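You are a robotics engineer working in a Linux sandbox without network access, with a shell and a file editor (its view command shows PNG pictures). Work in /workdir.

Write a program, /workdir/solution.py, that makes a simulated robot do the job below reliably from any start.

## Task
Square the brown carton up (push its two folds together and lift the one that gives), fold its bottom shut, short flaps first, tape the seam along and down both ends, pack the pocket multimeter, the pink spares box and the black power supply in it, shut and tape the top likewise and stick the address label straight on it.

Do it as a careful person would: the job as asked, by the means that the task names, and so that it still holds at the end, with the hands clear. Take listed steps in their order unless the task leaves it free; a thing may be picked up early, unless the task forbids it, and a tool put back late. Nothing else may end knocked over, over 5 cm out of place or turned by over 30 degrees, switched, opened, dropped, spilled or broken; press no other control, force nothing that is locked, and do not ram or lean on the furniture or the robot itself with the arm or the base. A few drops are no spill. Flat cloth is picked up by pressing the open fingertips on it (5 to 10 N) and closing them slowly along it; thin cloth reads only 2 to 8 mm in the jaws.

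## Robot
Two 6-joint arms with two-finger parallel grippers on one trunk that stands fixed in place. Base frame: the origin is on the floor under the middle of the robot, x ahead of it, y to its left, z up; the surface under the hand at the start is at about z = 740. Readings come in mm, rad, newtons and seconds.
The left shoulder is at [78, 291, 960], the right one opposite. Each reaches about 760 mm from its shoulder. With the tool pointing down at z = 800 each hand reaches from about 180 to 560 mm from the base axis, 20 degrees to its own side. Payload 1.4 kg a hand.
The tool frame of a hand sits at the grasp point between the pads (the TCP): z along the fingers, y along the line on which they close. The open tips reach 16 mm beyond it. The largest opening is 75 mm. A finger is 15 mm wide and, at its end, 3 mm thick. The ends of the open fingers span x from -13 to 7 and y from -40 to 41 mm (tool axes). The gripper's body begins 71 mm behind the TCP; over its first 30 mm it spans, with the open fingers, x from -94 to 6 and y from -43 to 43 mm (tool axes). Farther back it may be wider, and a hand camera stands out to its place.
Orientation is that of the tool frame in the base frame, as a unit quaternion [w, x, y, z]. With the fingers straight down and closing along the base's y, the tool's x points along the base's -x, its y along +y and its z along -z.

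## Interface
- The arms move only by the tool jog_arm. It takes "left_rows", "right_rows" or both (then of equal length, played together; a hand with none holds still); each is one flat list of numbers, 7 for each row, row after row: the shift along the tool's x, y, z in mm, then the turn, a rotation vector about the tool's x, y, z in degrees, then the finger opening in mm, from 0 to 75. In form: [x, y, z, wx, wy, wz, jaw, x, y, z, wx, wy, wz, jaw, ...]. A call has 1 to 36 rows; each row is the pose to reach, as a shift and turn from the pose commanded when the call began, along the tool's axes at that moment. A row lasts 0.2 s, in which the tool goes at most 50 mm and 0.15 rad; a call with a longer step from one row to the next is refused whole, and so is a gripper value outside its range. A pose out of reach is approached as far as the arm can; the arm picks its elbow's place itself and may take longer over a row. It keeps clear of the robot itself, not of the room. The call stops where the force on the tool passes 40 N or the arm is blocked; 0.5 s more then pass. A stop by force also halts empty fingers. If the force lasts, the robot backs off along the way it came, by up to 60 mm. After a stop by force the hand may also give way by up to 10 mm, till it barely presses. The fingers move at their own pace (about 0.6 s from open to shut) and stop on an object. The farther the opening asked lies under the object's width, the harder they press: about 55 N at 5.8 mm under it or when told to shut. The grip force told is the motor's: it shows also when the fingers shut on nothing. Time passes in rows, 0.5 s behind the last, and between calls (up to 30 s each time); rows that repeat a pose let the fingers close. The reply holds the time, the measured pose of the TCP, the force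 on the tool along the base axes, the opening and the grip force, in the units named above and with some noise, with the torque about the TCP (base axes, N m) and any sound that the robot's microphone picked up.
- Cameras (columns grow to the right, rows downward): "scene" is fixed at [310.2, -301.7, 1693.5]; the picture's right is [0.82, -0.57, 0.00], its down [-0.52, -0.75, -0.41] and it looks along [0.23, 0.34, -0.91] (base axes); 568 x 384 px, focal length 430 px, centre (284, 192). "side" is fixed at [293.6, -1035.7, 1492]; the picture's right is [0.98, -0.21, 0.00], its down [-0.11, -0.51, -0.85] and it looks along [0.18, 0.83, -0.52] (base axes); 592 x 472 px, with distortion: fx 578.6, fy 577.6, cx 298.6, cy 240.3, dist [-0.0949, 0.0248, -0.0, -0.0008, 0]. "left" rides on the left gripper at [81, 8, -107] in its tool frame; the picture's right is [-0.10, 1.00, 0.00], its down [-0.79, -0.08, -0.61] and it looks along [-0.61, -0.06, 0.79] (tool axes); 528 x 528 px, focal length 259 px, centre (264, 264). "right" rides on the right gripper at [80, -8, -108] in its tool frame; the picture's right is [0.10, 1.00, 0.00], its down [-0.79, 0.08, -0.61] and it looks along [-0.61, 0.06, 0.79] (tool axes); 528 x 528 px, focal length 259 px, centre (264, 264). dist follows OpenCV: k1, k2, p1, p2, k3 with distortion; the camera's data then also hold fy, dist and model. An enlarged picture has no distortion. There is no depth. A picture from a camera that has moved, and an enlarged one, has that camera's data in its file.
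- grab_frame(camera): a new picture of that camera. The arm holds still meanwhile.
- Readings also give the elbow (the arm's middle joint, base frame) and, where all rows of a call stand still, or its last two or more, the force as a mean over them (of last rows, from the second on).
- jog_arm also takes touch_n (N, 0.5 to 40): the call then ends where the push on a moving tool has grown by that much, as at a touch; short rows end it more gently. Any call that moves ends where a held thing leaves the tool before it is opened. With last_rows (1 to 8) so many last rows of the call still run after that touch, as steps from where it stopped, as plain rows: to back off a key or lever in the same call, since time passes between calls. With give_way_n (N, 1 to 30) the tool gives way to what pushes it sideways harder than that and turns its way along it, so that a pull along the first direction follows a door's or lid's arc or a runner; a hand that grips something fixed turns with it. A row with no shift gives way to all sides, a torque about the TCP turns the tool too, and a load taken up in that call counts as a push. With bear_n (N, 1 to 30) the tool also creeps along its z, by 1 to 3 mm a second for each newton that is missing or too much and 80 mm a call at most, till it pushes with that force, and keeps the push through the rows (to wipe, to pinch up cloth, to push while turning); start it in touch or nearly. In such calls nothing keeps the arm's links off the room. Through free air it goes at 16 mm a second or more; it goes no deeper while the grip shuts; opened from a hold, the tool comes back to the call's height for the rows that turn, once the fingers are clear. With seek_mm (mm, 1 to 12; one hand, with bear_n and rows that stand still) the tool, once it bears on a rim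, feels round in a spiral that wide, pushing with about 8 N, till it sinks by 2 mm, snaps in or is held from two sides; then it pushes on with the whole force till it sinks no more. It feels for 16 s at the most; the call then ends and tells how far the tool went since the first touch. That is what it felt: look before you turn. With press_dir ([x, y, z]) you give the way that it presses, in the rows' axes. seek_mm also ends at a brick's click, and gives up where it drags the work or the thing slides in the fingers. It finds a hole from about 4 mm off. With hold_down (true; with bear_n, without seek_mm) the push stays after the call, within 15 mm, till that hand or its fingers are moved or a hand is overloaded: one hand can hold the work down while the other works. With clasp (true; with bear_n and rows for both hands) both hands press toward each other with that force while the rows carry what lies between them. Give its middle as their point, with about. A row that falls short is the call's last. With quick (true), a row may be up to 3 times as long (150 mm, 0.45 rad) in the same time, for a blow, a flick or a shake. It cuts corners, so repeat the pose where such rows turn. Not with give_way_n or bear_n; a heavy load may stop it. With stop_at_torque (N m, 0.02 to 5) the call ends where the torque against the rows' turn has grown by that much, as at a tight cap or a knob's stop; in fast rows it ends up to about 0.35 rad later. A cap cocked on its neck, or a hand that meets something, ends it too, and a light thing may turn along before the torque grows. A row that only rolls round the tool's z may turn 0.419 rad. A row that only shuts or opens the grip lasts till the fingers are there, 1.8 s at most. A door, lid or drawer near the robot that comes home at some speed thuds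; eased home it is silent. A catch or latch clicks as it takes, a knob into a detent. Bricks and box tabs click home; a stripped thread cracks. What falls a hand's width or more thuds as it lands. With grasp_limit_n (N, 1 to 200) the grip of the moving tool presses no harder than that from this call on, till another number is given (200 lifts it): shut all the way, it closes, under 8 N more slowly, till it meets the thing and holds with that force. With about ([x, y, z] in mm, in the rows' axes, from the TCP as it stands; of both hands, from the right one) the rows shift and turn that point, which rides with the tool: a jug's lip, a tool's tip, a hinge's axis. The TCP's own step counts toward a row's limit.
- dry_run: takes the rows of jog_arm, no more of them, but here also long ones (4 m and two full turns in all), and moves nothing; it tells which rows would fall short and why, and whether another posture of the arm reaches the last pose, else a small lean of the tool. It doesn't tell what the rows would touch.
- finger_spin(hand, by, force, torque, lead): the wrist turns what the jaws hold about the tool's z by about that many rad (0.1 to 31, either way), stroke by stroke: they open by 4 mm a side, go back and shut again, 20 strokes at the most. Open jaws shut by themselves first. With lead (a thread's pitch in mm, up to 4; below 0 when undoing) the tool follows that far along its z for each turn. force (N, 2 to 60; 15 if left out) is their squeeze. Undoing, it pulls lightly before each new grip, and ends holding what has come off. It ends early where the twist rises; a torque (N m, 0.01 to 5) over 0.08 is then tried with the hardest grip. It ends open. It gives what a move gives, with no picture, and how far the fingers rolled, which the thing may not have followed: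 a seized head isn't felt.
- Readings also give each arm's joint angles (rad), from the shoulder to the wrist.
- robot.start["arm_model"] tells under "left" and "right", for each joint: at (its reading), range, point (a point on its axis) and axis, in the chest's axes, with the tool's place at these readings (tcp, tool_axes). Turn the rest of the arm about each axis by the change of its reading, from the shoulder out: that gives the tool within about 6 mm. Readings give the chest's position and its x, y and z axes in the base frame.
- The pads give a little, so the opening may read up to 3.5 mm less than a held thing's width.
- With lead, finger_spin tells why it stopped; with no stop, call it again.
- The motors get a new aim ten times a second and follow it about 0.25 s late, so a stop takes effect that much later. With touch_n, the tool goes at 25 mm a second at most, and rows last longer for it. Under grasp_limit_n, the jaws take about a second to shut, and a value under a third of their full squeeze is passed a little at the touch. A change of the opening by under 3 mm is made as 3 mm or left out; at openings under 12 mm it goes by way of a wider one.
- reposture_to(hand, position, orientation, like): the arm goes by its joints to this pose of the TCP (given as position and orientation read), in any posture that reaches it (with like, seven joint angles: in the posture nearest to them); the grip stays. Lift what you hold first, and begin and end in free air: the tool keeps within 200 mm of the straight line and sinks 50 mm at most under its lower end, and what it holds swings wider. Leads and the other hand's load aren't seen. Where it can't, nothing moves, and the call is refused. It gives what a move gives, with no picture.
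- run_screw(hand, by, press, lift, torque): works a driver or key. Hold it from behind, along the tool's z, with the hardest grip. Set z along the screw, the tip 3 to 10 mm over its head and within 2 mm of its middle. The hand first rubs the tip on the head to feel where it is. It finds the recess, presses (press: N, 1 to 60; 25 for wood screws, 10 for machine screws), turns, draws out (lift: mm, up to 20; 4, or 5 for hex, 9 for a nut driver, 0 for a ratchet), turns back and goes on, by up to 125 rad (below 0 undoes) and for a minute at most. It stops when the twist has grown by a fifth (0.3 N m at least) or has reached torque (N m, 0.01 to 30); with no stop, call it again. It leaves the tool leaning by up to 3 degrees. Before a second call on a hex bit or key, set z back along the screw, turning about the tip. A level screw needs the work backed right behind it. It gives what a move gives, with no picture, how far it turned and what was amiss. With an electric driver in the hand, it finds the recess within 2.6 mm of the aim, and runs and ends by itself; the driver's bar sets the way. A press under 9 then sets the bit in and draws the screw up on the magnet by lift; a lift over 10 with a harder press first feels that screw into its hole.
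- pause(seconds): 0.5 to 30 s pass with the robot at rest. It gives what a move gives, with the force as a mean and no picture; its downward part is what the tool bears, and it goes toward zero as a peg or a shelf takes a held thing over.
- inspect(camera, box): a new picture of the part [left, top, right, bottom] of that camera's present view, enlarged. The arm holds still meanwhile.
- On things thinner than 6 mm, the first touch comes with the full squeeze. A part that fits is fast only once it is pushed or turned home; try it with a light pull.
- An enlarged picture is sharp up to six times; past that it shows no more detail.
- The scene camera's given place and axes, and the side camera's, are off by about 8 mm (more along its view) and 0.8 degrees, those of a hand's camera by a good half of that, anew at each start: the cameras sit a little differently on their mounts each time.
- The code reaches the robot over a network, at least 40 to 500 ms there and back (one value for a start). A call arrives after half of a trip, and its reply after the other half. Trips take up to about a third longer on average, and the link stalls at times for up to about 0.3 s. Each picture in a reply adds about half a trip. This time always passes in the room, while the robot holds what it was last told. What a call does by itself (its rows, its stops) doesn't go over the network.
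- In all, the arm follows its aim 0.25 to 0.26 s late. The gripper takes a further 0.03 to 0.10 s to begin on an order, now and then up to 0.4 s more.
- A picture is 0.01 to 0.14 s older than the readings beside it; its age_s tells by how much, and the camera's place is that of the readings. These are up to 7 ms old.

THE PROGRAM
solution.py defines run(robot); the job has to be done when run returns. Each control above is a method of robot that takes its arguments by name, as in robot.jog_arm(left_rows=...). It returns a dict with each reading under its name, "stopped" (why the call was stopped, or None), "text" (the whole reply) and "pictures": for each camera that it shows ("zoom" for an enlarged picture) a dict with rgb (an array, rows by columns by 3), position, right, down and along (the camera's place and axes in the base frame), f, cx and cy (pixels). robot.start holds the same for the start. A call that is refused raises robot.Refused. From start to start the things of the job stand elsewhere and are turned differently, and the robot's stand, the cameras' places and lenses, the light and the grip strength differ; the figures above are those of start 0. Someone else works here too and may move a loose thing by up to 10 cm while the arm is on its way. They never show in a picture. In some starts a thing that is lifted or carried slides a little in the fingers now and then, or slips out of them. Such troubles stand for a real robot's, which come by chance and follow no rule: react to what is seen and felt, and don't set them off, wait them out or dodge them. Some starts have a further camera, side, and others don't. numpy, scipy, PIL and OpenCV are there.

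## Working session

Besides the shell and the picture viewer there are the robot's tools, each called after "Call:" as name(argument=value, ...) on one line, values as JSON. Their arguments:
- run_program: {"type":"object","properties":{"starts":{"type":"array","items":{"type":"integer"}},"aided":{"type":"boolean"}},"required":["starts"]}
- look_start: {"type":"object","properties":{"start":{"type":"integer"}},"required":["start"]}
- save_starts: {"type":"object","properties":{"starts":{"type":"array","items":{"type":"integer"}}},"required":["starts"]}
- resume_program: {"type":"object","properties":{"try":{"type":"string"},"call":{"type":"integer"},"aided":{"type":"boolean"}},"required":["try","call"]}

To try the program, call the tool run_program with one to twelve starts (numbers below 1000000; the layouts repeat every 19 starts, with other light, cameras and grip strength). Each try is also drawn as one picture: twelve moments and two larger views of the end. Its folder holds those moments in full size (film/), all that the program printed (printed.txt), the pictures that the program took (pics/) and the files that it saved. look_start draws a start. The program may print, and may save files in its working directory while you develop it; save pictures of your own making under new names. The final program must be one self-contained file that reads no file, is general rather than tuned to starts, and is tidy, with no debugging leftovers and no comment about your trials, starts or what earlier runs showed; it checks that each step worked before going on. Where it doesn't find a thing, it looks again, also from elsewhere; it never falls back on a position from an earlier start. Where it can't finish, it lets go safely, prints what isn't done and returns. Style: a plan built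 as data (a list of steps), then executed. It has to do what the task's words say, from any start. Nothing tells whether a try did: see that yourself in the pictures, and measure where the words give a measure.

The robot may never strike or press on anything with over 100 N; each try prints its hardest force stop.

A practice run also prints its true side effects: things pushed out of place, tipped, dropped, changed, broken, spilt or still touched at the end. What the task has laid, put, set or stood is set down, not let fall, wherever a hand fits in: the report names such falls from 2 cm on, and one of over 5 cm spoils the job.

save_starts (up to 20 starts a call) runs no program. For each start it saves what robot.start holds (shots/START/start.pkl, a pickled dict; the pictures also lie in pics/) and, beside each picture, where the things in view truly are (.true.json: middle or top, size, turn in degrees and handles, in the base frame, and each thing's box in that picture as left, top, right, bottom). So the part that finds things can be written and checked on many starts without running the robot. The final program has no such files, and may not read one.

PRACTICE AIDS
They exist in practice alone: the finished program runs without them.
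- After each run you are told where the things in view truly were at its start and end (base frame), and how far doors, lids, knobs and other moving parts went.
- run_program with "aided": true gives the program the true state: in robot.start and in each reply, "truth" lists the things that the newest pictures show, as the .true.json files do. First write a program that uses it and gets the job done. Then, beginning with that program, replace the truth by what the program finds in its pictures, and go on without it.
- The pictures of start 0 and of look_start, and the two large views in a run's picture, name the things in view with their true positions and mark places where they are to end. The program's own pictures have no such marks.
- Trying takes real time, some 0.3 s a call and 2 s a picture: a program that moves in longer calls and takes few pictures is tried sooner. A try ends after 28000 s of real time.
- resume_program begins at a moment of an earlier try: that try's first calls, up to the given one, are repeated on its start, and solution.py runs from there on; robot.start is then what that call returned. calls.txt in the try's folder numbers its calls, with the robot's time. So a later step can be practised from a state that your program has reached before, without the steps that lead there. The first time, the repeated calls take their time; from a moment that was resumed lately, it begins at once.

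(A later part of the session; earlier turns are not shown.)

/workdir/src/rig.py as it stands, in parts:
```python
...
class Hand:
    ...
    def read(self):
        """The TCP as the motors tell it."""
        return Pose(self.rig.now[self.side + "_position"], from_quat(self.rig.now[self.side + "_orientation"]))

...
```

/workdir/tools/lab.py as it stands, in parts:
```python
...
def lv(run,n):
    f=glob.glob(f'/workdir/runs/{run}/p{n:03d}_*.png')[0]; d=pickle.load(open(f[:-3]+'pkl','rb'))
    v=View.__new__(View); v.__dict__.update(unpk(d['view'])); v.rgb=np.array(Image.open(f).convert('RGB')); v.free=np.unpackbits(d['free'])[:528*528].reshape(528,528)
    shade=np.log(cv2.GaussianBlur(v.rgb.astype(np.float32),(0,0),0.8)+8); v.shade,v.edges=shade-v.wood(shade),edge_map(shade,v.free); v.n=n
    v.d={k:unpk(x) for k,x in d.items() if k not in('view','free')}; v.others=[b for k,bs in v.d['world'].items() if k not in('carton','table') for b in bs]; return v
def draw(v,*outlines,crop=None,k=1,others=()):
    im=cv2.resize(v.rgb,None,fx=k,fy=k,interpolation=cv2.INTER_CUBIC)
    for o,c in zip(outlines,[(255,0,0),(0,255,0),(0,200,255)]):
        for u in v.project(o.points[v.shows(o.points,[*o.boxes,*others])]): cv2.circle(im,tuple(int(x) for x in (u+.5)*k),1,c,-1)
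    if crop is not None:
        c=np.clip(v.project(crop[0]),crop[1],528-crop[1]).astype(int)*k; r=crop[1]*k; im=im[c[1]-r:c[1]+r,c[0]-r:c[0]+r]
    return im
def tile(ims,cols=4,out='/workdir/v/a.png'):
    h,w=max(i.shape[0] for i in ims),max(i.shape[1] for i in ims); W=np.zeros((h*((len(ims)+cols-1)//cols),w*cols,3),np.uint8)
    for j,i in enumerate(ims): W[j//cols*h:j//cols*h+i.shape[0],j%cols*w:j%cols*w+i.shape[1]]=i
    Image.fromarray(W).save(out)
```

```bash
cd /workdir; cat src/dev.py tools/go.py tools/fake.py tools/lab.py tools/load.py tools/l.sh tools/logs.sh tools/mont.py tools/moves.py
```

```text
# development helpers (never part of the final program)
import json, pickle, os, time, sys
from PIL import Image
np.set_printoptions(precision=1, suppress=True, linewidth=200)
_log = open('log.txt', 'a')
def L(*a):
    print(*a, file=_log); _log.flush()
_n = [0]
def savepic(pic, name, rig=None, truth=None):
    Image.fromarray(pic['rgb']).save(name + '.png')
    d = {k: v for k, v in pic.items() if k != 'rgb'}
    if rig is not None:
        d['now'] = {k: v for k, v in rig.now.items() if k not in ('pictures', 'truth', 'text')}
    d['truth'] = truth
    pickle.dump(d, open(name + '.pkl', 'wb'))
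def proj(pic, P):
    d = np.asarray(P, float) - pic['position']
    z = d @ np.asarray(pic['along'])
    return np.stack([pic['cx'] + pic['f'] * (d @ np.asarray(pic['right'])) / z, pic['cy'] + pic['f'] * (d @ np.asarray(pic['down'])) / z], -1)
FIX = {}; TR = {}
def fixed_cam(rig, cam):
    if cam not in FIX:
        FIX[cam] = rig.robot.start.get('pictures', {}).get(cam) or rig.robot.grab_frame(camera=cam)['pictures'][cam]
    return FIX[cam]
def snap(rig, name, cam='side', at=None, size=250):
    if at is None:
        r = rig.robot.grab_frame(camera=cam); pic = r['pictures'][cam]
    else:
        base = fixed_cam(rig, cam) if cam in ('side', 'scene') else rig.robot.grab_frame(camera=cam)['pictures'][cam]
        u = proj(base, at); H, W = base['rgb'].shape[:2]
        s = base['f'] * size / np.linalg.norm(np.asarray(at) - base['position'])
        sy = s * H / W
        u = [min(max(u[0], s), W - s), min(max(u[1], sy), H - sy)]
        box = [max(0, u[0] - s), max(0, u[1] - sy), min(W, u[0] + s), min(H, u[1] + sy)]
        r = rig.robot.inspect(camera=cam, box=[int(round(b)) for b in box]); pic = r['pictures']['zoom']
    _n[0] += 1
    savepic(pic, f's{_n[0]:03d}_{name}_{cam}', rig, list(TR.values()))
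    return pic
CALLS = []
class Counted:
    def __init__(self, robot, n=0):
        self._r, self.n = robot, n
        self.start, self.Refused = robot.start, robot.Refused
    def __getattr__(self, name):
        f = getattr(self._r, name)
        def call(**k):
            self.n += 1
            r = f(**k)
            for x in (r.get('truth') or []): TR[x['name']] = x
            if r.get('stopped') or 'out of reach' in r.get('text', ''): L('   !! call', self.n, r.get('stopped'), [l for l in r['text'].splitlines() if 'reach' in l][:1])
            if r.get('sound'): L('   sound', self.n, r['sound'])
            return r
        return call
def pk(o):
    return ('P', o.p, o.R) if isinstance(o, Pose) else {k: pk(v) for k, v in o.items()} if isinstance(o, dict) else [pk(v) for v in o] if isinstance(o, list) else ('O', type(o).__name__, pk({k: v for k, v in o.__dict__.items() if k not in ('rig', 'robot')})) if type(o).__name__ in globals() and hasattr(o, '__dict__') and not isinstance(o, np.ndarray) else o
def unpk(o):
    if isinstance(o, tuple) and len(o) == 3 and isinstance(o[0], str) and o[0] == 'P': return Pose(o[1], o[2])
    if isinstance(o, tuple) and len(o) == 3 and isinstance(o[0], str) and o[0] == 'O':
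        x = globals()[o[1]].__new__(globals()[o[1]]); x.__dict__.update(unpk(o[2])); return x
    return {k: unpk(v) for k, v in o.items()} if isinstance(o, dict) else [unpk(v) for v in o] if isinstance(o, list) else o
JOB=[None]; FAKE=os.getcwd().startswith('/tmp/fake')
def mark(job, name):
    rig=job.rig; state={k:v for k,v in job.__dict__.items() if k not in('rig','left','right')}
    pickle.dump(dict(n=rig.robot.n, hands=pk(rig.hands), world=pk(rig.world), now={k: v for k, v in rig.now.items() if k != 'pictures'}, tr=TR, fix=FIX, frame=pk(FRAME), state=pk(state)), open(f'mark_{name}.pkl', 'wb'))
    L(f'MARK {name} call {rig.robot.n} t={rig.now["clock"]:.0f}')
def begin(robot, run=None, name=None):
    if run is None:
        rig = Rig(Counted(robot)); TR.update({x['name']: x for x in robot.start.get('truth') or []})
        for c in ('side', 'scene'):
            if c in robot.start['pictures']: FIX[c] = robot.start['pictures'][c]
        JOB[0]=Job(rig); return JOB[0]
    import glob
    m = pickle.load(open(glob.glob(f'/workdir/runs/{run}*/mark_{name}.pkl')[0], 'rb'))
    rig = Rig.__new__(Rig); rig.robot = Counted(robot, m['n']); rig.now = m['now']
    rig.hands = unpk(m['hands']); rig.left, rig.right = rig.hands['left'], rig.hands['right']
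    for h in rig.hands.values(): h.rig = rig; h.__dict__.setdefault('astray',False)
    rig.world = {**unpk(m['world']),'stand':STAND}; TR.update(m['tr']); FIX.update(m['fix']); FRAME[:]=unpk(m['frame'])
    JOB[0]=job=Job(rig); job.__dict__.update(unpk(m['state'])); job.brink=job.brink or 300; return job
FRAME=[]
def note(*a):
    rig=JOB[0].rig
    if not FAKE: line(rig,' '.join(str(np.round(x,1)) if not isinstance(x,str) else x for x in a)+' '+' '.join(x[7:] for x in rig.now['text'].splitlines() if x.startswith('heard')))
def true_place(name):
    key,off,k={FLAT:('brown carton',(0,0,0),0),GUN:('blue tape gun',(35,11,0),0),LEAFLET:('carton leaflet',(0,-93,0),0),LABEL:(LABEL,(0,0,0),0)}.get(name,(name,(0,0,0),90))
    if key in TR: return level((*TR[key]['centre'][:2],TABLE),TR[key]['yaw']+k)@Pose(off)
def off(p,t,period=360):
    if t is None or not FRAME: return ''
    t=FRAME[0]@t; return f'err {(t.inv()@p.p)[:2]} {wrap(bearing(p.R[:,0])-bearing(t.R[:,0]),period):.1f}'
def spy(g):
    snap0,loc0,lc0,survey0=Job.snapshot,locate,locate_carton,survey
    def snapshot(self,side,bare=False):
        v=snap0(self,side,bare); _n[0]+=1; v.n=_n[0]; f=f'p{_n[0]:03d}_{"held_" if bare else ""}{side}'; Image.fromarray(v.rgb).save(f+'.png')
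        pickle.dump(dict(view=pk({k:x for k,x in v.__dict__.items() if k not in('rgb','shade','edges','free')}),free=np.packbits(v.free),truth=dict(TR),box=pk(self.box),world=pk(self.rig.world),frame=pk(FRAME),hands=pk(self.rig.hands),now={k:x for k,x in self.rig.now.items() if k!='pictures'},places=pk(self.places)),open(f+'.pkl','wb')); return v
    def loc(views,outline,*a):
        t=time.time(); s=loc0(views,outline,*a); n=next(k for k,o in LOOKS.items() if o is outline)
        if len(views)<5 or not s.sure: L(f'   see {n.split()[-1]} p{views[0].n} e{s.edges:.2f} c{s.colours:.2f} d{s.doubt:.1f} {"" if s.sure else "UNSURE"} moved',vec(*a[0].gap(s.found)),off(s.found,true_place(n),180 if n in ITEMS else 360))
        return s
    def lc(views,box,*a):
        t=time.time(); s=lc0(views,box,*a); b=s.found; w=[TR.get(f'brown carton {k} wall') for k in SIDES]
        tp=level((*(np.add(w[0]['centre'],w[1]['centre'])/2)[:2],TABLE),TR['brown carton']['yaw']) if all(w) else None
        L(f'   see box p{views[0].n} e{s.edges:.2f} d{s.doubt:.1f} {"" if s.sure else "UNSURE"} moved',vec(*box.pose.gap(b.pose)),off(b.place,tp,180),f'skew {b.skew:.0f}/{90-w[0]["now"] if w[0] else 0:.0f}',np.round(list(b.folded.values())).astype(int),flaps(),f'{time.time()-t:.0f}s')
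        return s
    def sv(job):
        survey0(job); N=[n for n in job.places if true_place(n)]
        if N:
            A,B=(np.array([f(n).p[:2] for n in N]) for f in(true_place,job.places.get)); a,b=A-A.mean(0),B-B.mean(0); R=rot(UP,math.degrees(math.atan2(np.sum(a[:,0]*b[:,1]-a[:,1]*b[:,0]),np.sum(a*b))))
            FRAME[:]=[Pose(vec(*B.mean(0),0)-R@vec(*A.mean(0),0),R)]; L('survey edge',job.edge,job.brink,'worst',round(max(norm((FRAME[0]@true_place(n)).p-job.places[n].p) for n in N),1))
    if not FAKE: Job.snapshot=snapshot; g['locate']=loc; g['locate_carton']=lc; PLAN[0]=PLAN[0]._replace(action=sv)
MARKS=dict(zip([x.name for x in PLAN],'survey share gun room square stood slid short tuck long tape up pm pp ps short2 tuck2 long2 tape2 back label'.split()))
class Stop(BaseException): pass
LAST=[None]; NT=[0,99]
def done(job,step):
    n=MARKS[step.name]
    if FAKE: L(n)
    else: mark(job,n)
    if n==LAST[0]: raise Stop
def failed(job,step,e):
    NT[0]+=1; L('TROUBLE',MARKS[step.name],e)
    if not FAKE: line(job.rig,'   at'); snap(job.rig,'trouble','scene'); mark(job,f'trouble{NT[0]}')
    if NT[0]>=NT[1] or FAKE: raise Stop
def play(job,last=None,troubles=99,upset=False):
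    LAST[0]=last; NT[:]=0,troubles
    try:
        if upset: free_hands(job); take_stock(job)
        left=carry_out(job,PLAN); L('LEFT',[MARKS[x.name] for x in left]); free_hands(job)
    except Stop: pass
    except Exception:
        import traceback
        if FAKE: raise
        L(traceback.format_exc(limit=-4))
def flaps():
    return ' '.join(f"{''.join(w[0] if w not in ('bottom','back') else ('B' if w=='bottom' else 'k') for w in n.split()[2:4])}={x['now']:.0f}" for n,x in sorted(TR.items()) if 'now' in x and abs(x['now'])>0.6 and 'back wall' not in n and 'right wall' not in n)
def line(rig, tag, sides=SIDES):
    c = TR.get('brown carton', {})
    L(tag, *(s[0]+'m%d,%d,%d F%d,%d,%d'%(*np.round(rig.hands[s].miss),*np.round(rig.now.get(s+"_mean force",rig.now[s+"_force"]))) for s in sides), flaps(), 'C', *(int(v) for v in [*c.get('centre',()),c.get('yaw',0),c.get('tilt',0)]))
# go.py LAST NTROUBLES [RUN MARK [extra code]]: write the dev solution.py (from the start, or resumed at a mark) and print the call number
import sys,re,glob
a=sys.argv[1:]; src="import sys; sys.path.insert(0,'/workdir/tools')\nfrom load import load; load(globals())\ndef run(robot):\n"
if len(a)<3: src+=f"    play(begin(robot),'{a[0]}',{a[1]})\n"
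else:
    src+=f"    job=begin(robot,'{a[2]}','{a[3]}'); {a[4] if a[4:] else 'pass'}\n    play(job,'{a[0]}',{a[1]},{a[3].startswith('trouble')})\n"
    print(re.findall(f'MARK {a[3]} call \\d+',open(glob.glob(f'/workdir/runs/{a[2]}*/log.txt')[0]).read()))
open('/workdir/solution.py','w').write(src)
# dry run of solution.py on an ideal robot with ideal eyes: catches slips, unreachable rows and near misses
import sys,os,runpy,pickle,shutil,json,glob,time,traceback
import numpy as np
D=f'/tmp/fake{os.getpid()}'; os.makedirs(D); os.chdir(D)
g=runpy.run_path('/workdir/solution.py'); G=g['run'].__globals__; Pose=G['Pose']
EDGES=[300,154,310,180,150,194,150,300,290,150,230,156,335,320,296,345,220,290,196]
BRINKS=[440,330,335,370,300,255,380,490,455,305,405,340,335,350,250,320,320,370,330]
class Fake:
    class Refused(Exception): pass
    def __init__(s,n):
        s.start=pickle.load(open(f'/workdir/shots/{n}/start.pkl','rb')); s.now=dict(s.start); s.worst={}; s.t=0
    def out(s): return {**s.now,'stopped':None,'text':'','truth':[],'pictures':{**s.start['pictures'],'zoom':s.start['pictures']['scene']}}
    def jog_arm(s,**k):
        job=G['JOB'][0]; rig=job.rig; s.now={**rig.now}; f=sys._getframe(); where=[]
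        while f:
            if f.f_code.co_filename.endswith('steps.py'): where.append(f'{f.f_code.co_name}:{f.f_lineno}')
            f=f.f_back
        B={}
        for side in ('left','right'):
            if side+'_rows' in k:
                h=rig.hands[side]; R=np.reshape(k[side+'_rows'],(-1,7)); P=[h.aim@Pose(r[:3],G['from_rotvec'](np.radians(r[3:6]))) for r in R]
                room=[G['joints_for'](side,p.p,p.R) for p in P]; i=int(np.argmin([r[1] for r in room]))
                if room[i][1]<0.05: s.bad(where,side[0]+' reach',round(room[i][1],2),np.degrees(room[i][0]).round().astype(int))
                B[side]=[G['arm_balls'](side,h.flaws.true(p),r[6],h.carried) for p,r in zip(P,R)]
                for n,b in rig.world.items():
                    if n not in('carton',G['FLAT'],'table',*getattr(job,'touch',())):
                        c=min(G['clearance'](x,b) for x in B[side][::2]+B[side][-1:])
                        if c<3 and not (n in G['ITEMS'] or n in(G['GUN'],G['LABEL'])) or c<3 and b[0].distance(h.goal.p)>(130 if n==G['GUN'] else 45): s.bad(where,side[0]+' hits '+n,round(c),min(((G['clearance'](y[None],b),tuple(y.round().astype(int).tolist())) for x in B[side][::2]+B[side][-1:] for y in x[np.argsort(np.min([q.distance(x[:,:3]) for q in b],0)-x[:,3])[:1]]))[1])
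                p=h.goal@h.tool.inv(); q=h.flaws.joints(p)[0]; p=G['pose_for'](side,q-G['PLAY']*(G['own_weight'](side,q)-h.strain(q,h.push)))
                s.now[side+'_position']=p.p.tolist(); s.now[side+'_orientation']=G['to_quat'](p.R); s.now[side+'_grip_width']=R[-1,6] if R[-1,6] else next((G['HOLDS'][n].width for n,q in job.places.items() if n in G['HOLDS'] and (h.held==n or n in rig.world and min(b.distance((h.goal@h.tool.inv()).p) for b in rig.world[n])<12)),3)
        n=len(R); s.t+=n*.2+.8
        c=min(G['apart'](*[B[x][i] if x in B else rig.hands[x].balls() for x in('left','right')]) for i in range(0,n,2))
        if c<3: s.bad(where,'arms',round(c))
        return s.out()
    def bad(s,where,what,v,*more):
        k=(where[0] if where else '',what)
        if k not in s.worst or v<s.worst[k][0]: s.worst[k]=(v,*more)
    def __getattr__(s,name):
        def f(**k): s.now={**G['JOB'][0].rig.now}; s.t+=k.get('seconds',0); return s.out()
        return f
def seen(self,name,*sides,afresh=False,**k):
    for side in sides if afresh else (): self.step_back(side,self.rig.world[name][0].pose.p,300)
    return 0
def seen_carton(self,*sides,afresh=False,**k):
    for side in sides if afresh else (): self.step_back(side,self.box.place.p+(0,0,110),370)
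    return 0
G['Job'].see,G['Job'].see_carton,G['Job'].see_held=seen,seen_carton,lambda *a:None
ALL=pickle.load(open('/workdir/tools/layouts.pkl','rb'))
for n in ([int(a) for a in sys.argv[1:]] or range(19)):
    def survey(job):
        for k,p in G['unpk'](ALL[n]).items(): job.know(G['FLAT'] if k=='carton' else k,p)
        job.brink,job.edge,job.gun_home=BRINKS[n],EDGES[n],job.places[G['GUN']]; G['park'](job,'left','right')
    G['PLAN'][0]=G['PLAN'][0]._replace(action=survey); G['begin']=(lambda b:lambda robot,*a:b(robot))(G['begin']); F=Fake(n); t=time.time(); msg=[]; G['L']=lambda *a:msg.append(a); G['START']=0
    if 'FAKE_HOOK' in G: G['FAKE_HOOK'](G)
    try: g['run'](F)
    except Exception: traceback.print_exc(limit=-4)
    w=G['JOB'][0].work
    print(n,f'{F.t:.0f}s cpu{time.time()-t:.0f}',w and w[G["ON_FLAPS"]].p[:2],''.join(a[0][0] for a in msg if a[0]=='pick'),*[m for m in msg if m[0] in('TROUBLE','SAY')],*[f'\n     {k[0]} {k[1]} {" ".join(map(str,v))}' for k,v in F.worst.items()])
shutil.rmtree(D)
# offline helpers: exec(open('/workdir/tools/lab.py').read())
import sys,glob; sys.path.insert(0,'/workdir/tools')
from load import load; import os; os.makedirs('/tmp/w',exist_ok=True); os.chdir('/tmp/w'); load(globals())
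ALL=pickle.load(open('/workdir/tools/layouts.pkl','rb'))
EDGES=[300,154,310,180,150,194,150,300,290,150,230,156,335,320,296,345,220,290,196]
class R0:
    start=pickle.load(open('/workdir/shots/0/start.pkl','rb'))
def newjob(n=None):
    job=Job(Rig(R0)); JOB[0]=job
    if n is not None:
        for k,p in unpk(ALL[n]).items(): job.know(FLAT if k=='carton' else k,p)
        job.edge=EDGES[n]; job.gun_home=job.places[GUN]
    return job
def lv(run,n):
    f=glob.glob(f'/workdir/runs/{run}/p{n:03d}_*.png')[0]; d=pickle.load(open(f[:-3]+'pkl','rb'))
    v=View.__new__(View); v.__dict__.update(unpk(d['view'])); v.rgb=np.array(Image.open(f).convert('RGB')); v.free=np.unpackbits(d['free'])[:528*528].reshape(528,528)
    shade=np.log(cv2.GaussianBlur(v.rgb.astype(np.float32),(0,0),0.8)+8); v.shade,v.edges=shade-v.wood(shade),edge_map(shade,v.free); v.n=n
    v.d={k:unpk(x) for k,x in d.items() if k not in('view','free')}; v.others=[b for k,bs in v.d['world'].items() if k not in('carton','table') for b in bs]; return v
def draw(v,*outlines,crop=None,k=1,others=()):
    im=cv2.resize(v.rgb,None,fx=k,fy=k,interpolation=cv2.INTER_CUBIC)
    for o,c in zip(outlines,[(255,0,0),(0,255,0),(0,200,255)]):
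        for u in v.project(o.points[v.shows(o.points,[*o.boxes,*others])]): cv2.circle(im,tuple(int(x) for x in (u+.5)*k),1,c,-1)
    if crop is not None:
        c=np.clip(v.project(crop[0]),crop[1],528-crop[1]).astype(int)*k; r=crop[1]*k; im=im[c[1]-r:c[1]+r,c[0]-r:c[0]+r]
    return im
def tile(ims,cols=4,out='/workdir/v/a.png'):
    h,w=max(i.shape[0] for i in ims),max(i.shape[1] for i in ims); W=np.zeros((h*((len(ims)+cols-1)//cols),w*cols,3),np.uint8)
    for j,i in enumerate(ims): W[j//cols*h:j//cols*h+i.shape[0],j%cols*w:j%cols*w+i.shape[1]]=i
    Image.fromarray(W).save(out)
def load(g, names=('base','rig','world','cam','edges','find','look','steps','plan','dev')):
    for n in names:
        f=f'/workdir/src/{n}.py'
        exec(compile(open(f).read(),f,'exec'),g)
    if 'dev' in names: g['spy'](g)
#!/bin/bash
# l.sh RUN [from-pattern] [to-pattern]: compact log
for d in /workdir/runs/$1*; do echo "== ${d##*/}"; sed -n "/${2:-.}/,/${3:-ZZZZ}/p" $d/log.txt | sed -E "s/ (${X:-lB|rB|fB|kB|lw})=[0-9-]+//g; s/ (kt|ft|lt|rt)=-?[0-3]\b//g; s/rip(, rip)+/rip+/; s/ +/ /g" | cut -c1-${W:-140}; grep -A14 Traceback $d/printed.txt | tail -5; done
#!/bin/bash
# logs.sh RUN [grep pattern]: the logs of a run
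for d in /workdir/runs/$1*; do echo "== ${d##*/}"; grep -E "${2:-.}" $d/log.txt | cut -c1-${W:-170} | tail -${N:-200}; grep -A14 Traceback $d/printed.txt | tail -5; done
import sys
from PIL import Image
def mont(files,out,cols=2,scale=1.0):
    ims=[Image.open(f).convert('RGB') for f in files]
    w=int(max(i.width for i in ims)*scale);h=int(max(i.height for i in ims)*scale)
    rows=(len(ims)+cols-1)//cols
    W=Image.new('RGB',(w*cols,h*rows))
    for j,i in enumerate(ims):
        W.paste(i.resize((int(i.width*scale),int(i.height*scale)),Image.LANCZOS),((j%cols)*w,(j//cols)*h))
    W.save(out)
if __name__=='__main__':
    mont(sys.argv[4:],sys.argv[1],int(sys.argv[2]),float(sys.argv[3]))
exec(open('/workdir/tools/lab.py').read())
BR=[440,330,335,370,300,255,380,490,455,305,405,340,335,350,250,320,320,370,330]
log=[]
def pick_up(job,hand,name,grip): NAME[0]=name; log.append(f'{hand.side[0]}:{name.split()[-1][:3]}({grip_room(hand,name,job.places[name]@grip):.1f},t{math.degrees(math.asin(grip.R[2,1])):.0f})')
def put_down(job,hand,spot): job.know(NAME[0],spot); log[-1]+='%d,%d'%tuple(spot.p[:2])
NAME=[0]
for n in ([int(a) for a in sys.argv[1:]] or range(19)):
    job=newjob(n); job.brink=BR[n]; log.clear(); t=time.time(); park=lambda *a:0
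    try:
        share_out_table(job); lay_gun_ready(job); make_room(job); log+=[f'in way {k[:5]} {aside(job,k,job.places[k]):.0f}' for k in ITEMS if aside(job,k,job.places[k])<0]; log.append('|'); job.know_carton(Carton(job.work[ON_BOTTOM],ON_BOTTOM))
        for name in ITEMS:
            if packing_grip(job, name, job.places[name])[0] < 1 and not shift_item(job, name, *(lambda spot, least=least: packing_grip(job, name, spot)[0] > least for least in (1.8, 1.3))): log.append('FAIL '+name)
            del job.rig.world[name]
        if not gun_is_back(job): return_gun(job)
    except Trouble as e: log.append(str(e))
    print(n,f'{time.time()-t:.0f}s',*log,flush=True)
```

```bash
cd /workdir; ls runs/057*/ | tr '\n' ' '; X=zz W=170 tools/l.sh 057 "MARK up"
```

```text
calls.txt film film.png log.txt mark_long2.pkl mark_pm.pkl mark_pp.pkl mark_ps.pkl mark_short2.pkl mark_slid.pkl mark_trouble1.pkl mark_trouble2.pkl mark_tuck2.pkl mark_up.pkl p001_left.pkl p001_left.png p002_right.pkl p002_right.png p003_left.pkl p003_left.png p004_right.pkl p004_right.png p005_left.pkl p005_left.png p006_right.pkl p006_right.png p007_left.pkl p007_left.png p008_right.pkl p008_right.png p009_left.pkl p009_left.png p010_right.pkl p010_right.png p011_left.pkl p011_left.png p012_right.pkl p012_right.png p013_left.pkl p013_left.png p014_right.pkl p014_right.png p015_left.pkl p015_left.png p016_right.pkl p016_right.png p017_left.pkl p017_left.png p018_right.pkl p018_right.png p019_left.pkl p019_left.png p020_right.pkl p020_right.png p021_left.pkl p021_left.png p022_held_left.pkl p022_held_left.png p023_held_left.pkl p023_held_left.png p024_left.pkl p024_left.png p025_right.pkl p025_right.png p026_held_right.pkl p026_held_right.png p027_right.pkl p027_right.png p028_right.pkl p028_right.png p029_held_right.pkl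 p029_held_right.png p030_held_right.pkl p030_held_right.png p031_right.pkl p031_right.png p032_right.pkl p032_right.png p033_held_right.pkl p033_held_right.png p034_right.pkl p034_right.png p035_held_right.pkl p035_held_right.png p036_held_right.pkl p036_held_right.png p037_right.pkl p037_right.png p038_left.pkl p038_left.png p039_held_left.pkl p039_held_left.png p040_held_left.pkl p040_held_left.png p041_left.pkl p041_left.png p042_right.pkl p042_right.png p043_held_right.pkl p043_held_right.png p044_right.pkl p044_right.png p045_right.pkl p045_right.png p046_held_right.pkl p046_held_right.png p047_held_right.pkl p047_held_right.png p048_right.pkl p048_right.png p049_left.pkl p049_left.png p050_right.pkl p050_right.png p051_left.pkl p051_left.png p052_right.pkl p052_right.png p053_left.pkl p053_left.png p054_right.pkl p054_right.png p055_left.pkl p055_left.png p056_right.pkl p056_right.png p057_left.pkl p057_left.png p058_right.pkl p058_right.png p059_left.pkl p059_left.png p060_right.pkl p060_right.png p061_right.pkl p061_right.png p062_held_right.pkl p062_held_right.png p063_left.pkl p063_left.png p064_held_right.pkl p064_held_right.png p066_held_right.pkl p066_held_right.png p067_right.pkl p067_right.png p068_left.pkl p068_left.png p069_right.pkl p069_right.png p070_left.pkl p070_left.png p071_right.pkl p071_right.png pics printed.txt s065_trouble_scene.pkl s065_trouble_scene.png s072_trouble_scene.pkl s072_trouble_scene.png solution.py == 057_start0
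MARK up call 252 t=656
 see box p17 e0.53 d0.3 moved [1.3 0.8] skew -3/2 [0 2 1 1] kB=90 fB=90 lB=90 lw=88 rB=90 1s
slid lm-4,5,-8 F-7,13,1 rm7,-4,-2 F5,-10,0 kB=90 fB=90 lB=90 lw=88 rB=90 C 501 -130 791 -62 90
 see box p19 e0.47 d0.1 moved [4.5 2.1] skew -2/2 [0 1 0 2] kB=90 fB=90 lB=90 lw=88 rB=90 1s
MARK slid call 266 t=699
 see multimeter p21 e0.44 c0.31 d0.3 moved [0.4 0.1] 
took pocket multimeter 54.9 lm0,0,0 F0,0,1 rm0,0,0 F0,0,0 kB=90 fB=90 lB=90 lw=88 rB=90 C 499 -130 790 -63 90
held 62.4 [ 0.2 1. -2.3] 4.8 lm0,0,-1 F-1,0,-3 rm0,0,0 F0,0,0 kB=90 fB=90 lB=90 lw=88 rB=90 C 499 -130 790 -63 90
held 66.1 [ 0.1 0.3 -2. ] -1.2 lm-2,1,-1 F2,-2,-1 rm0,-1,0 F0,0,0 kB=90 fB=90 lB=90 lw=88 rB=90 C 499 -130 790 -63 90
 see multimeter p24 e0.45 c0.33 d0.3 moved [3.4 0.1] 
 see multimeter p25 e0.49 c0.58 d0.3 moved [1.8 0. ] 
took pocket multimeter 54.9 lm0,0,0 F1,0,0 rm0,0,1 F0,1,1 kB=90 fB=90 lB=90 lw=88 rB=90 C 499 -130 790 -63 90
held 56.0 [-8.6 -1.4 10.1] -7.8 lm0,0,0 F1,0,0 rm0,-1,-2 F1,2,-2 kB=90 fB=90 lB=90 lw=88 rB=90 C 499 -130 790 -63 90
 see box p27 e0.31 d0.5 moved [1.6 0.6] skew -2/2 [1 1 0 2] kB=90 fB=90 lB=90 lw=88 rB=90 1s
 see box p28 e0.37 d0.4 moved [1.2 0.4] skew -3/2 [1 0 1 1] kB=90 fB=90 lB=90 lw=88 rB=90 1s
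held 60.6 [-0.7 -0.8 -0.1] 0.1 lm0,0,0 F0,0,0 rm0,-1,0 F-4,0,-3 kB=90 fB=90 lB=90 lw=88 rB=90 C 499 -130 790 -63 90
in lm0,0,0 F0,0,0 rm0,-1,0 F0,0,0 kB=90 fB=90 lB=90 lw=88 rB=90 C 499 -130 790 -63 90
in lm0,0,0 F0,0,0 rm0,-1,0 F-2,-1,-1 kB=90 fB=90 lB=90 lw=88 rB=90 C 499 -130 790 -63 90
in lm0,0,0 F0,0,0 rm0,0,1 F-4,0,-1 kB=90 fB=90 lB=90 lw=88 rB=90 C 499 -130 790 -63 90
in lm0,0,0 F0,0,0 rm0,0,1 F-3,-1,-1 kB=90 fB=90 lB=90 lw=88 rB=90 C 499 -130 790 -63 90
in lm0,0,0 F0,0,0 rm0,-2,-1 F3,1,-2 kB=90 fB=90 lB=90 lw=88 rB=90 C 499 -130 790 -63 90
down 54.9 lm0,0,0 F0,0,0 rm2,-1,1 F-1,0,0 kB=90 fB=90 lB=90 lw=88 rB=90 C 499 -130 790 -63 90
held 62.6 [-11.8 1.6 10.9] -3.6 lm0,0,0 F0,0,0 rm2,-1,1 F-1,0,0 kB=90 fB=90 lB=90 lw=88 rB=90 C 499 -130 790 -63 90
out lm0,0,0 F0,0,0 rm1,0,-1 F2,1,-1 kB=90 fB=90 lB=90 lw=88 rB=90 C 502 -129 790 -62 90
MARK pm call 307 t=794
 see box p32 e0.64 c0.68 d0.3 moved [1. 0.] 
took pink spares box 48.7 lm0,0,0 F0,0,0 rm0,0,1 F0,0,0 kB=90 fB=90 lB=90 lw=88 rB=90 C 502 -129 790 -62 90
held 63.8 [-1.4 0.5 3.2] 0.1 lm0,0,0 F0,0,0 rm1,0,-1 F-1,0,-2 kB=90 fB=90 lB=90 lw=88 rB=90 C 502 -129 790 -62 90
 see box p34 e0.36 d0.4 moved [3.8 2.6] skew -1/2 [1 1 1 1] kB=90 fB=90 lB=90 lw=88 rB=90 1s
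held 65.7 [-2.6 -0. 2.8] -0.7 lm0,0,0 F0,0,0 rm2,-1,1 F2,1,0 kB=90 fB=90 lB=90 lw=88 rB=90 C 502 -129 790 -62 90
in lm0,0,0 F0,0,0 rm1,-1,1 F1,0,1 kB=90 fB=90 lB=90 lw=88 rB=90 C 502 -129 790 -62 90
in lm0,0,0 F0,0,0 rm0,0,1 F0,0,1 kB=90 fB=90 lB=90 lw=88 rB=90 C 505 -141 790 -60 90
in lm0,0,0 F0,0,0 rm2,0,1 F0,-1,0 kB=90 fB=90 lB=90 lw=88 rB=90 C 505 -140 790 -60 90
in lm0,0,0 F0,0,0 rm0,1,3 F-4,-1,5 kB=90 fB=90 lB=90 lw=88 rB=90 C 505 -140 790 -61 90
in lm0,0,0 F0,0,0 rm1,0,0 F-2,-1,0 kB=90 fB=90 lB=90 lw=88 rB=90 C 505 -140 790 -61 90
down 48.7 lm0,0,0 F0,0,0 rm9,2,10 F-2,-1,12 kB=90 fB=90 lB=90 lw=88 rB=90 C 505 -140 790 -61 90
held 51.0 [-10.5 0.5 -2.1] -7.5 lm0,0,0 F0,0,0 rm9,2,10 F-2,-1,12 kB=90 fB=90 lB=90 lw=88 rB=90 C 505 -140 790 -61 90
out lm0,0,0 F0,0,0 rm0,-2,-1 F0,1,-1 kB=90 fB=90 lB=90 lw=88 rB=90 C 504 -140 790 -61 90
MARK pp call 329 t=835
 see supply p38 e0.80 c0.76 d0.4 moved [0.9 1. ] 
took black power supply 44.8 lm0,0,-1 F-2,1,0 rm1,-1,0 F0,0,0 kB=90 fB=90 lB=90 lw=88 rB=90 C 504 -140 790 -61 90
held 81.2 [-1.7 0.4 -0.8] 0.6 lm-1,0,-2 F1,0,-3 rm1,-1,0 F1,0,0 kB=90 fB=90 lB=90 lw=88 rB=90 C 504 -140 790 -61 90
held 86.9 [-1.3 0.1 -0.1] 0.6 lm-1,1,-1 F5,-2,-2 rm1,-1,0 F0,0,0 kB=90 fB=90 lB=90 lw=88 rB=90 C 504 -140 790 -61 90
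 see supply p41 e0.70 c0.65 d0.4 moved [1.3 0.7] 
 see supply p42 e0.71 c0.80 d0.4 moved [0.8 0.1] 
took black power supply 44.8 lm0,0,-1 F1,0,0 rm0,0,0 F0,0,0 kB=90 fB=90 lB=90 lw=88 rB=90 C 504 -140 790 -61 90
held 62.8 [ 0.5 0.3 -1.7] -0.9 lm0,0,-1 F1,0,0 rm-1,-1,-2 F0,1,-3 kB=90 fB=90 lB=90 lw=88 rB=90 C 504 -140 790 -61 90
 see box p44 e0.32 d0.5 moved [9.2 0.7] skew -1/2 [1 1 0 1] kB=90 fB=90 lB=90 lw=88 rB=90 1s
 see box p45 e0.56 d0.2 moved [8.2 0.6] skew -2/2 [2 1 0 0] kB=90 fB=90 lB=90 lw=88 rB=90 1s
held 50.6 [ 0.1 -1.1 -1.1] -2.0 lm0,0,-1 F1,0,0 rm0,-2,-1 F-3,0,-3 kB=90 fB=90 lB=90 lw=88 rB=90 C 504 -140 790 -61 90
in lm0,0,-1 F0,0,0 rm1,-2,0 F0,0,0 kB=90 fB=90 lB=90 lw=88 rB=90 C 504 -140 790 -61 90
in lm0,0,-1 F0,0,0 rm0,-1,1 F-2,-1,0 kB=90 fB=90 lB=90 lw=88 rB=90 C 504 -140 790 -61 90
in lm0,0,-1 F1,0,0 rm1,-1,0 F-4,0,-1 kB=90 fB=90 lB=90 lw=88 rB=90 C 504 -140 790 -61 90
in lm0,0,-1 F1,0,0 rm1,-1,1 F-3,-1,-1 kB=90 fB=90 lB=90 lw=88 rB=90 C 504 -140 790 -61 90
in lm0,0,-1 F0,0,0 rm19,2,3 F-2,0,5 kB=90 fB=90 lB=90 lw=88 rB=90 C 504 -140 790 -61 90
down 44.8 lm0,0,-1 F0,0,0 rm42,10,11 F0,2,20 kB=90 fB=90 ft=-15 lB=90 lw=88 rB=90 C 504 -140 790 -61 90
held 56.5 [-0.2 -0.7 -1.3] 1.5 lm0,0,-1 F0,0,0 rm42,10,11 F0,2,20 kB=90 fB=90 ft=-15 lB=90 lw=88 rB=90 C 504 -140 790 -61 90
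out lm0,0,0 F0,0,0 rm1,-1,-1 F0,0,-1 kB=90 fB=90 ft=-4 lB=90 lw=88 rB=90 C 504 -140 790 -61 90
MARK ps call 370 t=926
 see box p49 e0.55 d0.2 moved [1.8 0.4] skew -3/2 [-1 -1 0 -2] kB=90 fB=90 ft=-4 lB=90 lw=88 rB=90 1s
fold lm0,2,0 F-1,3,2 rm1,-2,-1 F1,-3,1 kB=90 fB=90 ft=-4 lB=90 lt=25 lw=88 rB=90 rt=24 C 504 -140 790 -61 90
fold lm0,2,-1 F-3,5,4 rm2,-4,-2 F-5,-2,2 kB=90 fB=90 ft=-4 lB=90 lt=59 lw=88 rB=90 rt=59 C 504 -140 790 -61 90
fold lm1,2,-1 F2,-2,3 rm3,-4,-2 F-3,0,4 kB=90 fB=90 ft=-4 lB=90 lt=102 lw=88 rB=90 rt=104 C 504 -140 790 -61 90
fold lm7,-12,7 F0,-1,7 rm2,-1,-1 F1,2,2 kB=90 fB=90 ft=-4 lB=90 lt=122 lw=87 rB=90 rt=140 C 504 -140 790 -61 90
 see box p51 e0.61 d0.1 moved [1.2 0.2] skew -2/2 [74 84 1 -3] kB=90 fB=90 ft=-4 lB=90 lt=74 lw=88 rB=90 rt=84 2s
MARK short2 call 386 t=976
 see box p53 e0.52 d0.1 moved [1.1 0.7] skew -4/2 [75 80 0 -3] kB=90 fB=90 ft=-4 lB=90 lt=74 lw=88 rB=90 rt=84 1s
held 2.8 lm0,1,-1 F-1,1,0 rm1,-1,2 F0,0,2 kB=90 fB=90 ft=-4 lB=90 lt=94 lw=88 rB=90 rt=94 C 504 -140 790 -61 90
tucked lm-1,0,-1 F3,-2,4 rm1,0,2 F0,0,2 kB=90 fB=90 ft=60 lB=90 lt=94 lw=87 rB=90 rt=94 C 504 -139 790 -61 90
 see box p55 e0.57 d0.1 moved [1.7 0.3] skew -3/3 [90 86 0 33] kB=90 fB=90 ft=31 lB=90 lt=88 lw=87 rB=90 rt=84 1s
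MARK tuck2 call 399 t=1014
 see box p57 e0.53 d0.6 moved [2.7 1. ] skew -2/3 [90 86 -2 35] kB=90 fB=90 ft=31 lB=90 lt=88 lw=87 rB=90 rt=84 1s
fold lm4,2,-1 F6,3,9 rm-4,-3,0 F-6,-1,-1 kB=90 kt=4 fB=90 ft=51 lB=90 lt=89 lw=88 rB=90 rt=85 C 504 -140 790 -61 90
fold lm-3,2,-6 F1,3,13 rm-2,-2,0 F-5,-1,-1 kB=90 kt=6 fB=90 ft=90 lB=90 lt=90 lw=88 rB=90 rt=90 C 504 -140 790 -61 90
fold lm-4,3,-5 F3,4,11 rm1,-2,-2 F-10,-2,4 kB=90 kt=43 fB=90 ft=90 lB=90 lt=90 lw=88 rB=90 rt=90 C 506 -138 790 -60 90
fold lm-3,4,-5 F2,0,14 rm-1,-3,-2 F-1,-1,7 kB=90 kt=90 fB=90 ft=90 lB=90 lt=90 lw=88 rB=90 rt=90 C 506 -138 790 -60 90
 see box p59 e0.57 d0.2 moved [1.2 0.4] skew -3/2 [90 88 52 53] kB=90 kt=53 fB=90 ft=53 lB=90 lt=89 lw=88 rB=90 rt=89 1s
MARK long2 call 415 t=1058
 see gun p61 e0.71 c0.41 d0.1 moved [0.9 0.2] 
took tape gun 21.8 lm0,0,0 F1,0,0 rm0,0,0 F0,1,0 kB=90 kt=53 fB=90 ft=53 lB=90 lt=89 lw=88 rB=90 rt=89 C 506 -138 790 -60 90
held 67.6 [-0.3 0.1 -0.6] -0.5 lm0,0,0 F1,0,0 rm0,-2,-2 F0,0,-5 kB=90 kt=53 fB=90 ft=53 lB=90 lt=89 lw=88 rB=90 rt=89 C 506 -138 790 -60 90
 see box p63 e0.39 d0.3 moved [4.7 0.2] skew -3/2 [89 88 52 55] kB=90 kt=53 fB=90 ft=53 lB=90 lt=89 lw=88 rB=90 rt=89 1s
held 67.4 [-0.5 -0.8 -4.6] -3.8 lm-9,10,-9 F-4,4,24 rm1,-2,1 F1,-1,-4 kB=90 kt=90 fB=90 ft=90 lB=90 lt=90 lw=88 rB=90 rt=90 C 506 -138 790 -60 90
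tape [135. 0.3 -53.2] lm-9,10,-9 F-4,4,23 rm1,-1,1 F2,-1,-4 kB=90 kt=90 fB=90 ft=90 lB=90 lt=90 lw=88 rB=90 rt=90 C 506 -138 790 -60 90
tape [130.6 1.8 -51.9] rip lm-9,10,-9 F-5,6,24 rm6,-7,2 F4,-6,-2 kB=90 kt=90 fB=90 ft=90 lB=90 lt=90 lw=88 rB=90 rt=90 C 506 -138 790 -60 90
tape [129.5 2.1 -3.6] snap, rip lm-9,10,-9 F-5,5,23 rm6,-6,1 F3,-4,-5 kB=90 kt=90 fB=90 ft=90 lB=90 lt=90 lw=88 rB=90 rt=90 C 506 -138 790 -60 90
tape [105. 1.6 23.2] lm-9,9,-9 F-4,4,24 rm2,0,3 F3,-2,-5 kB=90 kt=90 fB=90 ft=90 lB=90 lt=90 lw=88 rB=90 rt=90 C 506 -138 790 -60 90
tape [106.7 1.8 16.5] rip lm-8,9,-9 F-4,3,24 rm3,-1,3 F1,-1,7 kB=90 kt=90 fB=90 ft=90 lB=90 lt=90 lw=88 rB=90 rt=90 C 506 -138 790 -60 90
tape [82.1 1. 16.9] rip lm-8,9,-9 F-5,4,24 rm-1,3,1 F3,-2,7 kB=90 kt=90 fB=90 ft=90 lB=90 lt=90 lw=88 rB=90 rt=90 C 506 -138 790 -60 90
tape [ 9.4 1.4 16.7] rip+ lm-8,9,-9 F-4,5,24 rm1,1,1 F2,-1,6 kB=90 kt=90 fB=90 ft=90 lB=90 lt=90 lw=88 rB=90 rt=90 C 506 -138 790 -60 90
tape [-92.9 1. 13.3] rip+ lm-4,1,-1 F1,1,23 rm-1,3,-2 F-1,-1,4 kB=90 kt=90 fB=90 ft=90 lB=90 lt=90 lw=88 rB=90 rt=90 C 506 -138 790 -60 90
tape [-101.1 1.2 12.2] rip lm-4,1,-1 F0,2,24 rm0,3,-3 F0,-3,4 kB=90 kt=90 fB=90 ft=90 lB=90 lt=90 lw=88 rB=90 rt=90 C 506 -138 790 -60 90
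tape [-109.1 2.9 12.3] lm-5,1,-1 F0,0,23 rm0,5,-3 F-1,-2,3 kB=90 kt=90 fB=90 ft=90 lB=90 lt=90 lw=88 rB=90 rt=90 C 506 -138 790 -60 90
tape [-139.5 7.1 -9.4] lm-5,1,-1 F0,1,23 rm-7,27,-25 F-1,-2,-3 kB=90 kt=90 fB=90 ft=90 lB=90 lt=90 lw=88 rB=90 rt=90 C 506 -138 790 -60 90
tape [-125.3 1.7 -7.9] rip lm-5,0,-1 F1,2,23 rm1,2,0 F-3,6,-3 kB=90 kt=90 fB=90 ft=90 lB=90 lt=90 lw=88 rB=90 rt=90 C 506 -138 790 -60 90
tape [-124.7 1.5 -54.4] rip, snap, rip lm-5,0,-1 F1,1,23 rm1,2,0 F-4,6,-3 kB=90 kt=90 fB=90 ft=90 lB=90 lt=90 lw=88 rB=90 rt=90 C 506 -138 790 -60 90
tape [-206.4 2.3 -54.3] lm-5,0,-1 F1,1,23 rm2,2,4 F2,5,-5 kB=90 kt=90 fB=90 ft=90 lB=90 lt=90 lw=88 rB=90 rt=90 C 506 -138 790 -60 90
 !! call 450 None ['right hand out of reach, approached as far as the arm can: row 3 (row 3: the arm would meet the other arm; short by 19.0 mm and 0.0 rad)']
TROUBLE tape2 a hand was stopped: out of reach
 at lm-5,0,-1 F1,3,23 rm0,0,0 F0,0,-8 kB=90 kt=90 fB=90 ft=90 lB=90 lt=90 lw=88 rB=90 rt=90 C 506 -138 790 -60 90
MARK trouble1 call 451 t=1157
held 66.0 [-0.6 1. 1.2] 1.0 lm1,-1,0 F1,1,1 rm1,-2,2 F-3,4,-4 kB=90 kt=90 fB=90 ft=90 lB=90 lt=90 lw=88 rB=90 rt=90 C 506 -138 790 -60 90
 see gun p67 e0.70 c0.32 d0.1 moved [1.3 0.8] 
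 see box p68 e0.44 d0.2 moved [4.9 0.9] skew -3/2 [89 88 24 75] kB=90 kt=90 fB=90 ft=90 lB=90 lt=90 lw=88 rB=90 rt=90 2s
 see box p68 e0.35 d0.2 moved [5.6 0.9] skew -3/2 [ 0 0 24 75] kB=90 kt=90 fB=90 ft=90 lB=90 lt=90 lw=88 rB=90 rt=90 2s
 see box p68 e0.26 d0.8 UNSURE moved [14.1 0.9] skew -2/2 [-1 -1 67 57] kB=90 kt=90 fB=90 ft=90 lB=90 lt=90 lw=88 rB=90 rt=90 2s
 see box p68 e0.15 d0.4 UNSURE moved [14.6 0.3] skew -2/2 [ 5 43 0 7] kB=90 kt=90 fB=90 ft=90 lB=90 lt=90 lw=88 rB=90 rt=90 2s
 see box p70 e0.40 d1.0 moved [3.6 1.2] skew -0/2 [88 86 24 79] kB=90 kt=90 fB=90 ft=90 lB=90 lt=90 lw=88 rB=90 rt=90 1s
fold lm-2,1,1 F0,0,1 rm0,-1,0 F-3,0,0 kB=90 kt=90 fB=90 ft=90 lB=90 lt=90 lw=88 rB=90 rt=90 C 506 -138 790 -60 90
fold lm-3,6,-6 F0,5,15 rm0,-1,0 F-2,0,0 kB=90 kt=90 fB=90 ft=90 lB=90 lt=90 lw=88 rB=90 rt=90 C 506 -138 790 -60 90
fold lm-6,4,-5 F4,2,14 rm23,2,-4 F-2,0,0 kB=90 kt=90 fB=90 ft=90 lB=90 lt=90 lw=88 rB=90 rt=90 C 505 -139 790 -60 90
TROUBLE long2 the long flaps are caught
 at lm-6,4,-5 F4,2,14 rm23,2,-4 F-2,0,0 kB=90 kt=90 fB=90 ft=90 lB=90 lt=90 lw=88 rB=90 rt=90 C 505 -139 790 -60 90
MARK trouble2 call 477 t=1226
```

```bash
cd /workdir; python3 - <<'E'
exec(open('/workdir/tools/lab.py').read())
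ims=[]
for n in (67,68,69,70,71):
    v=lv('057*',n); ims.append(draw(v,crop=(v.d['box'].at(),150),k=2) if n!=67 else v.rgb)
tile(ims[1:],2)
E
```

```text
(no output)
```

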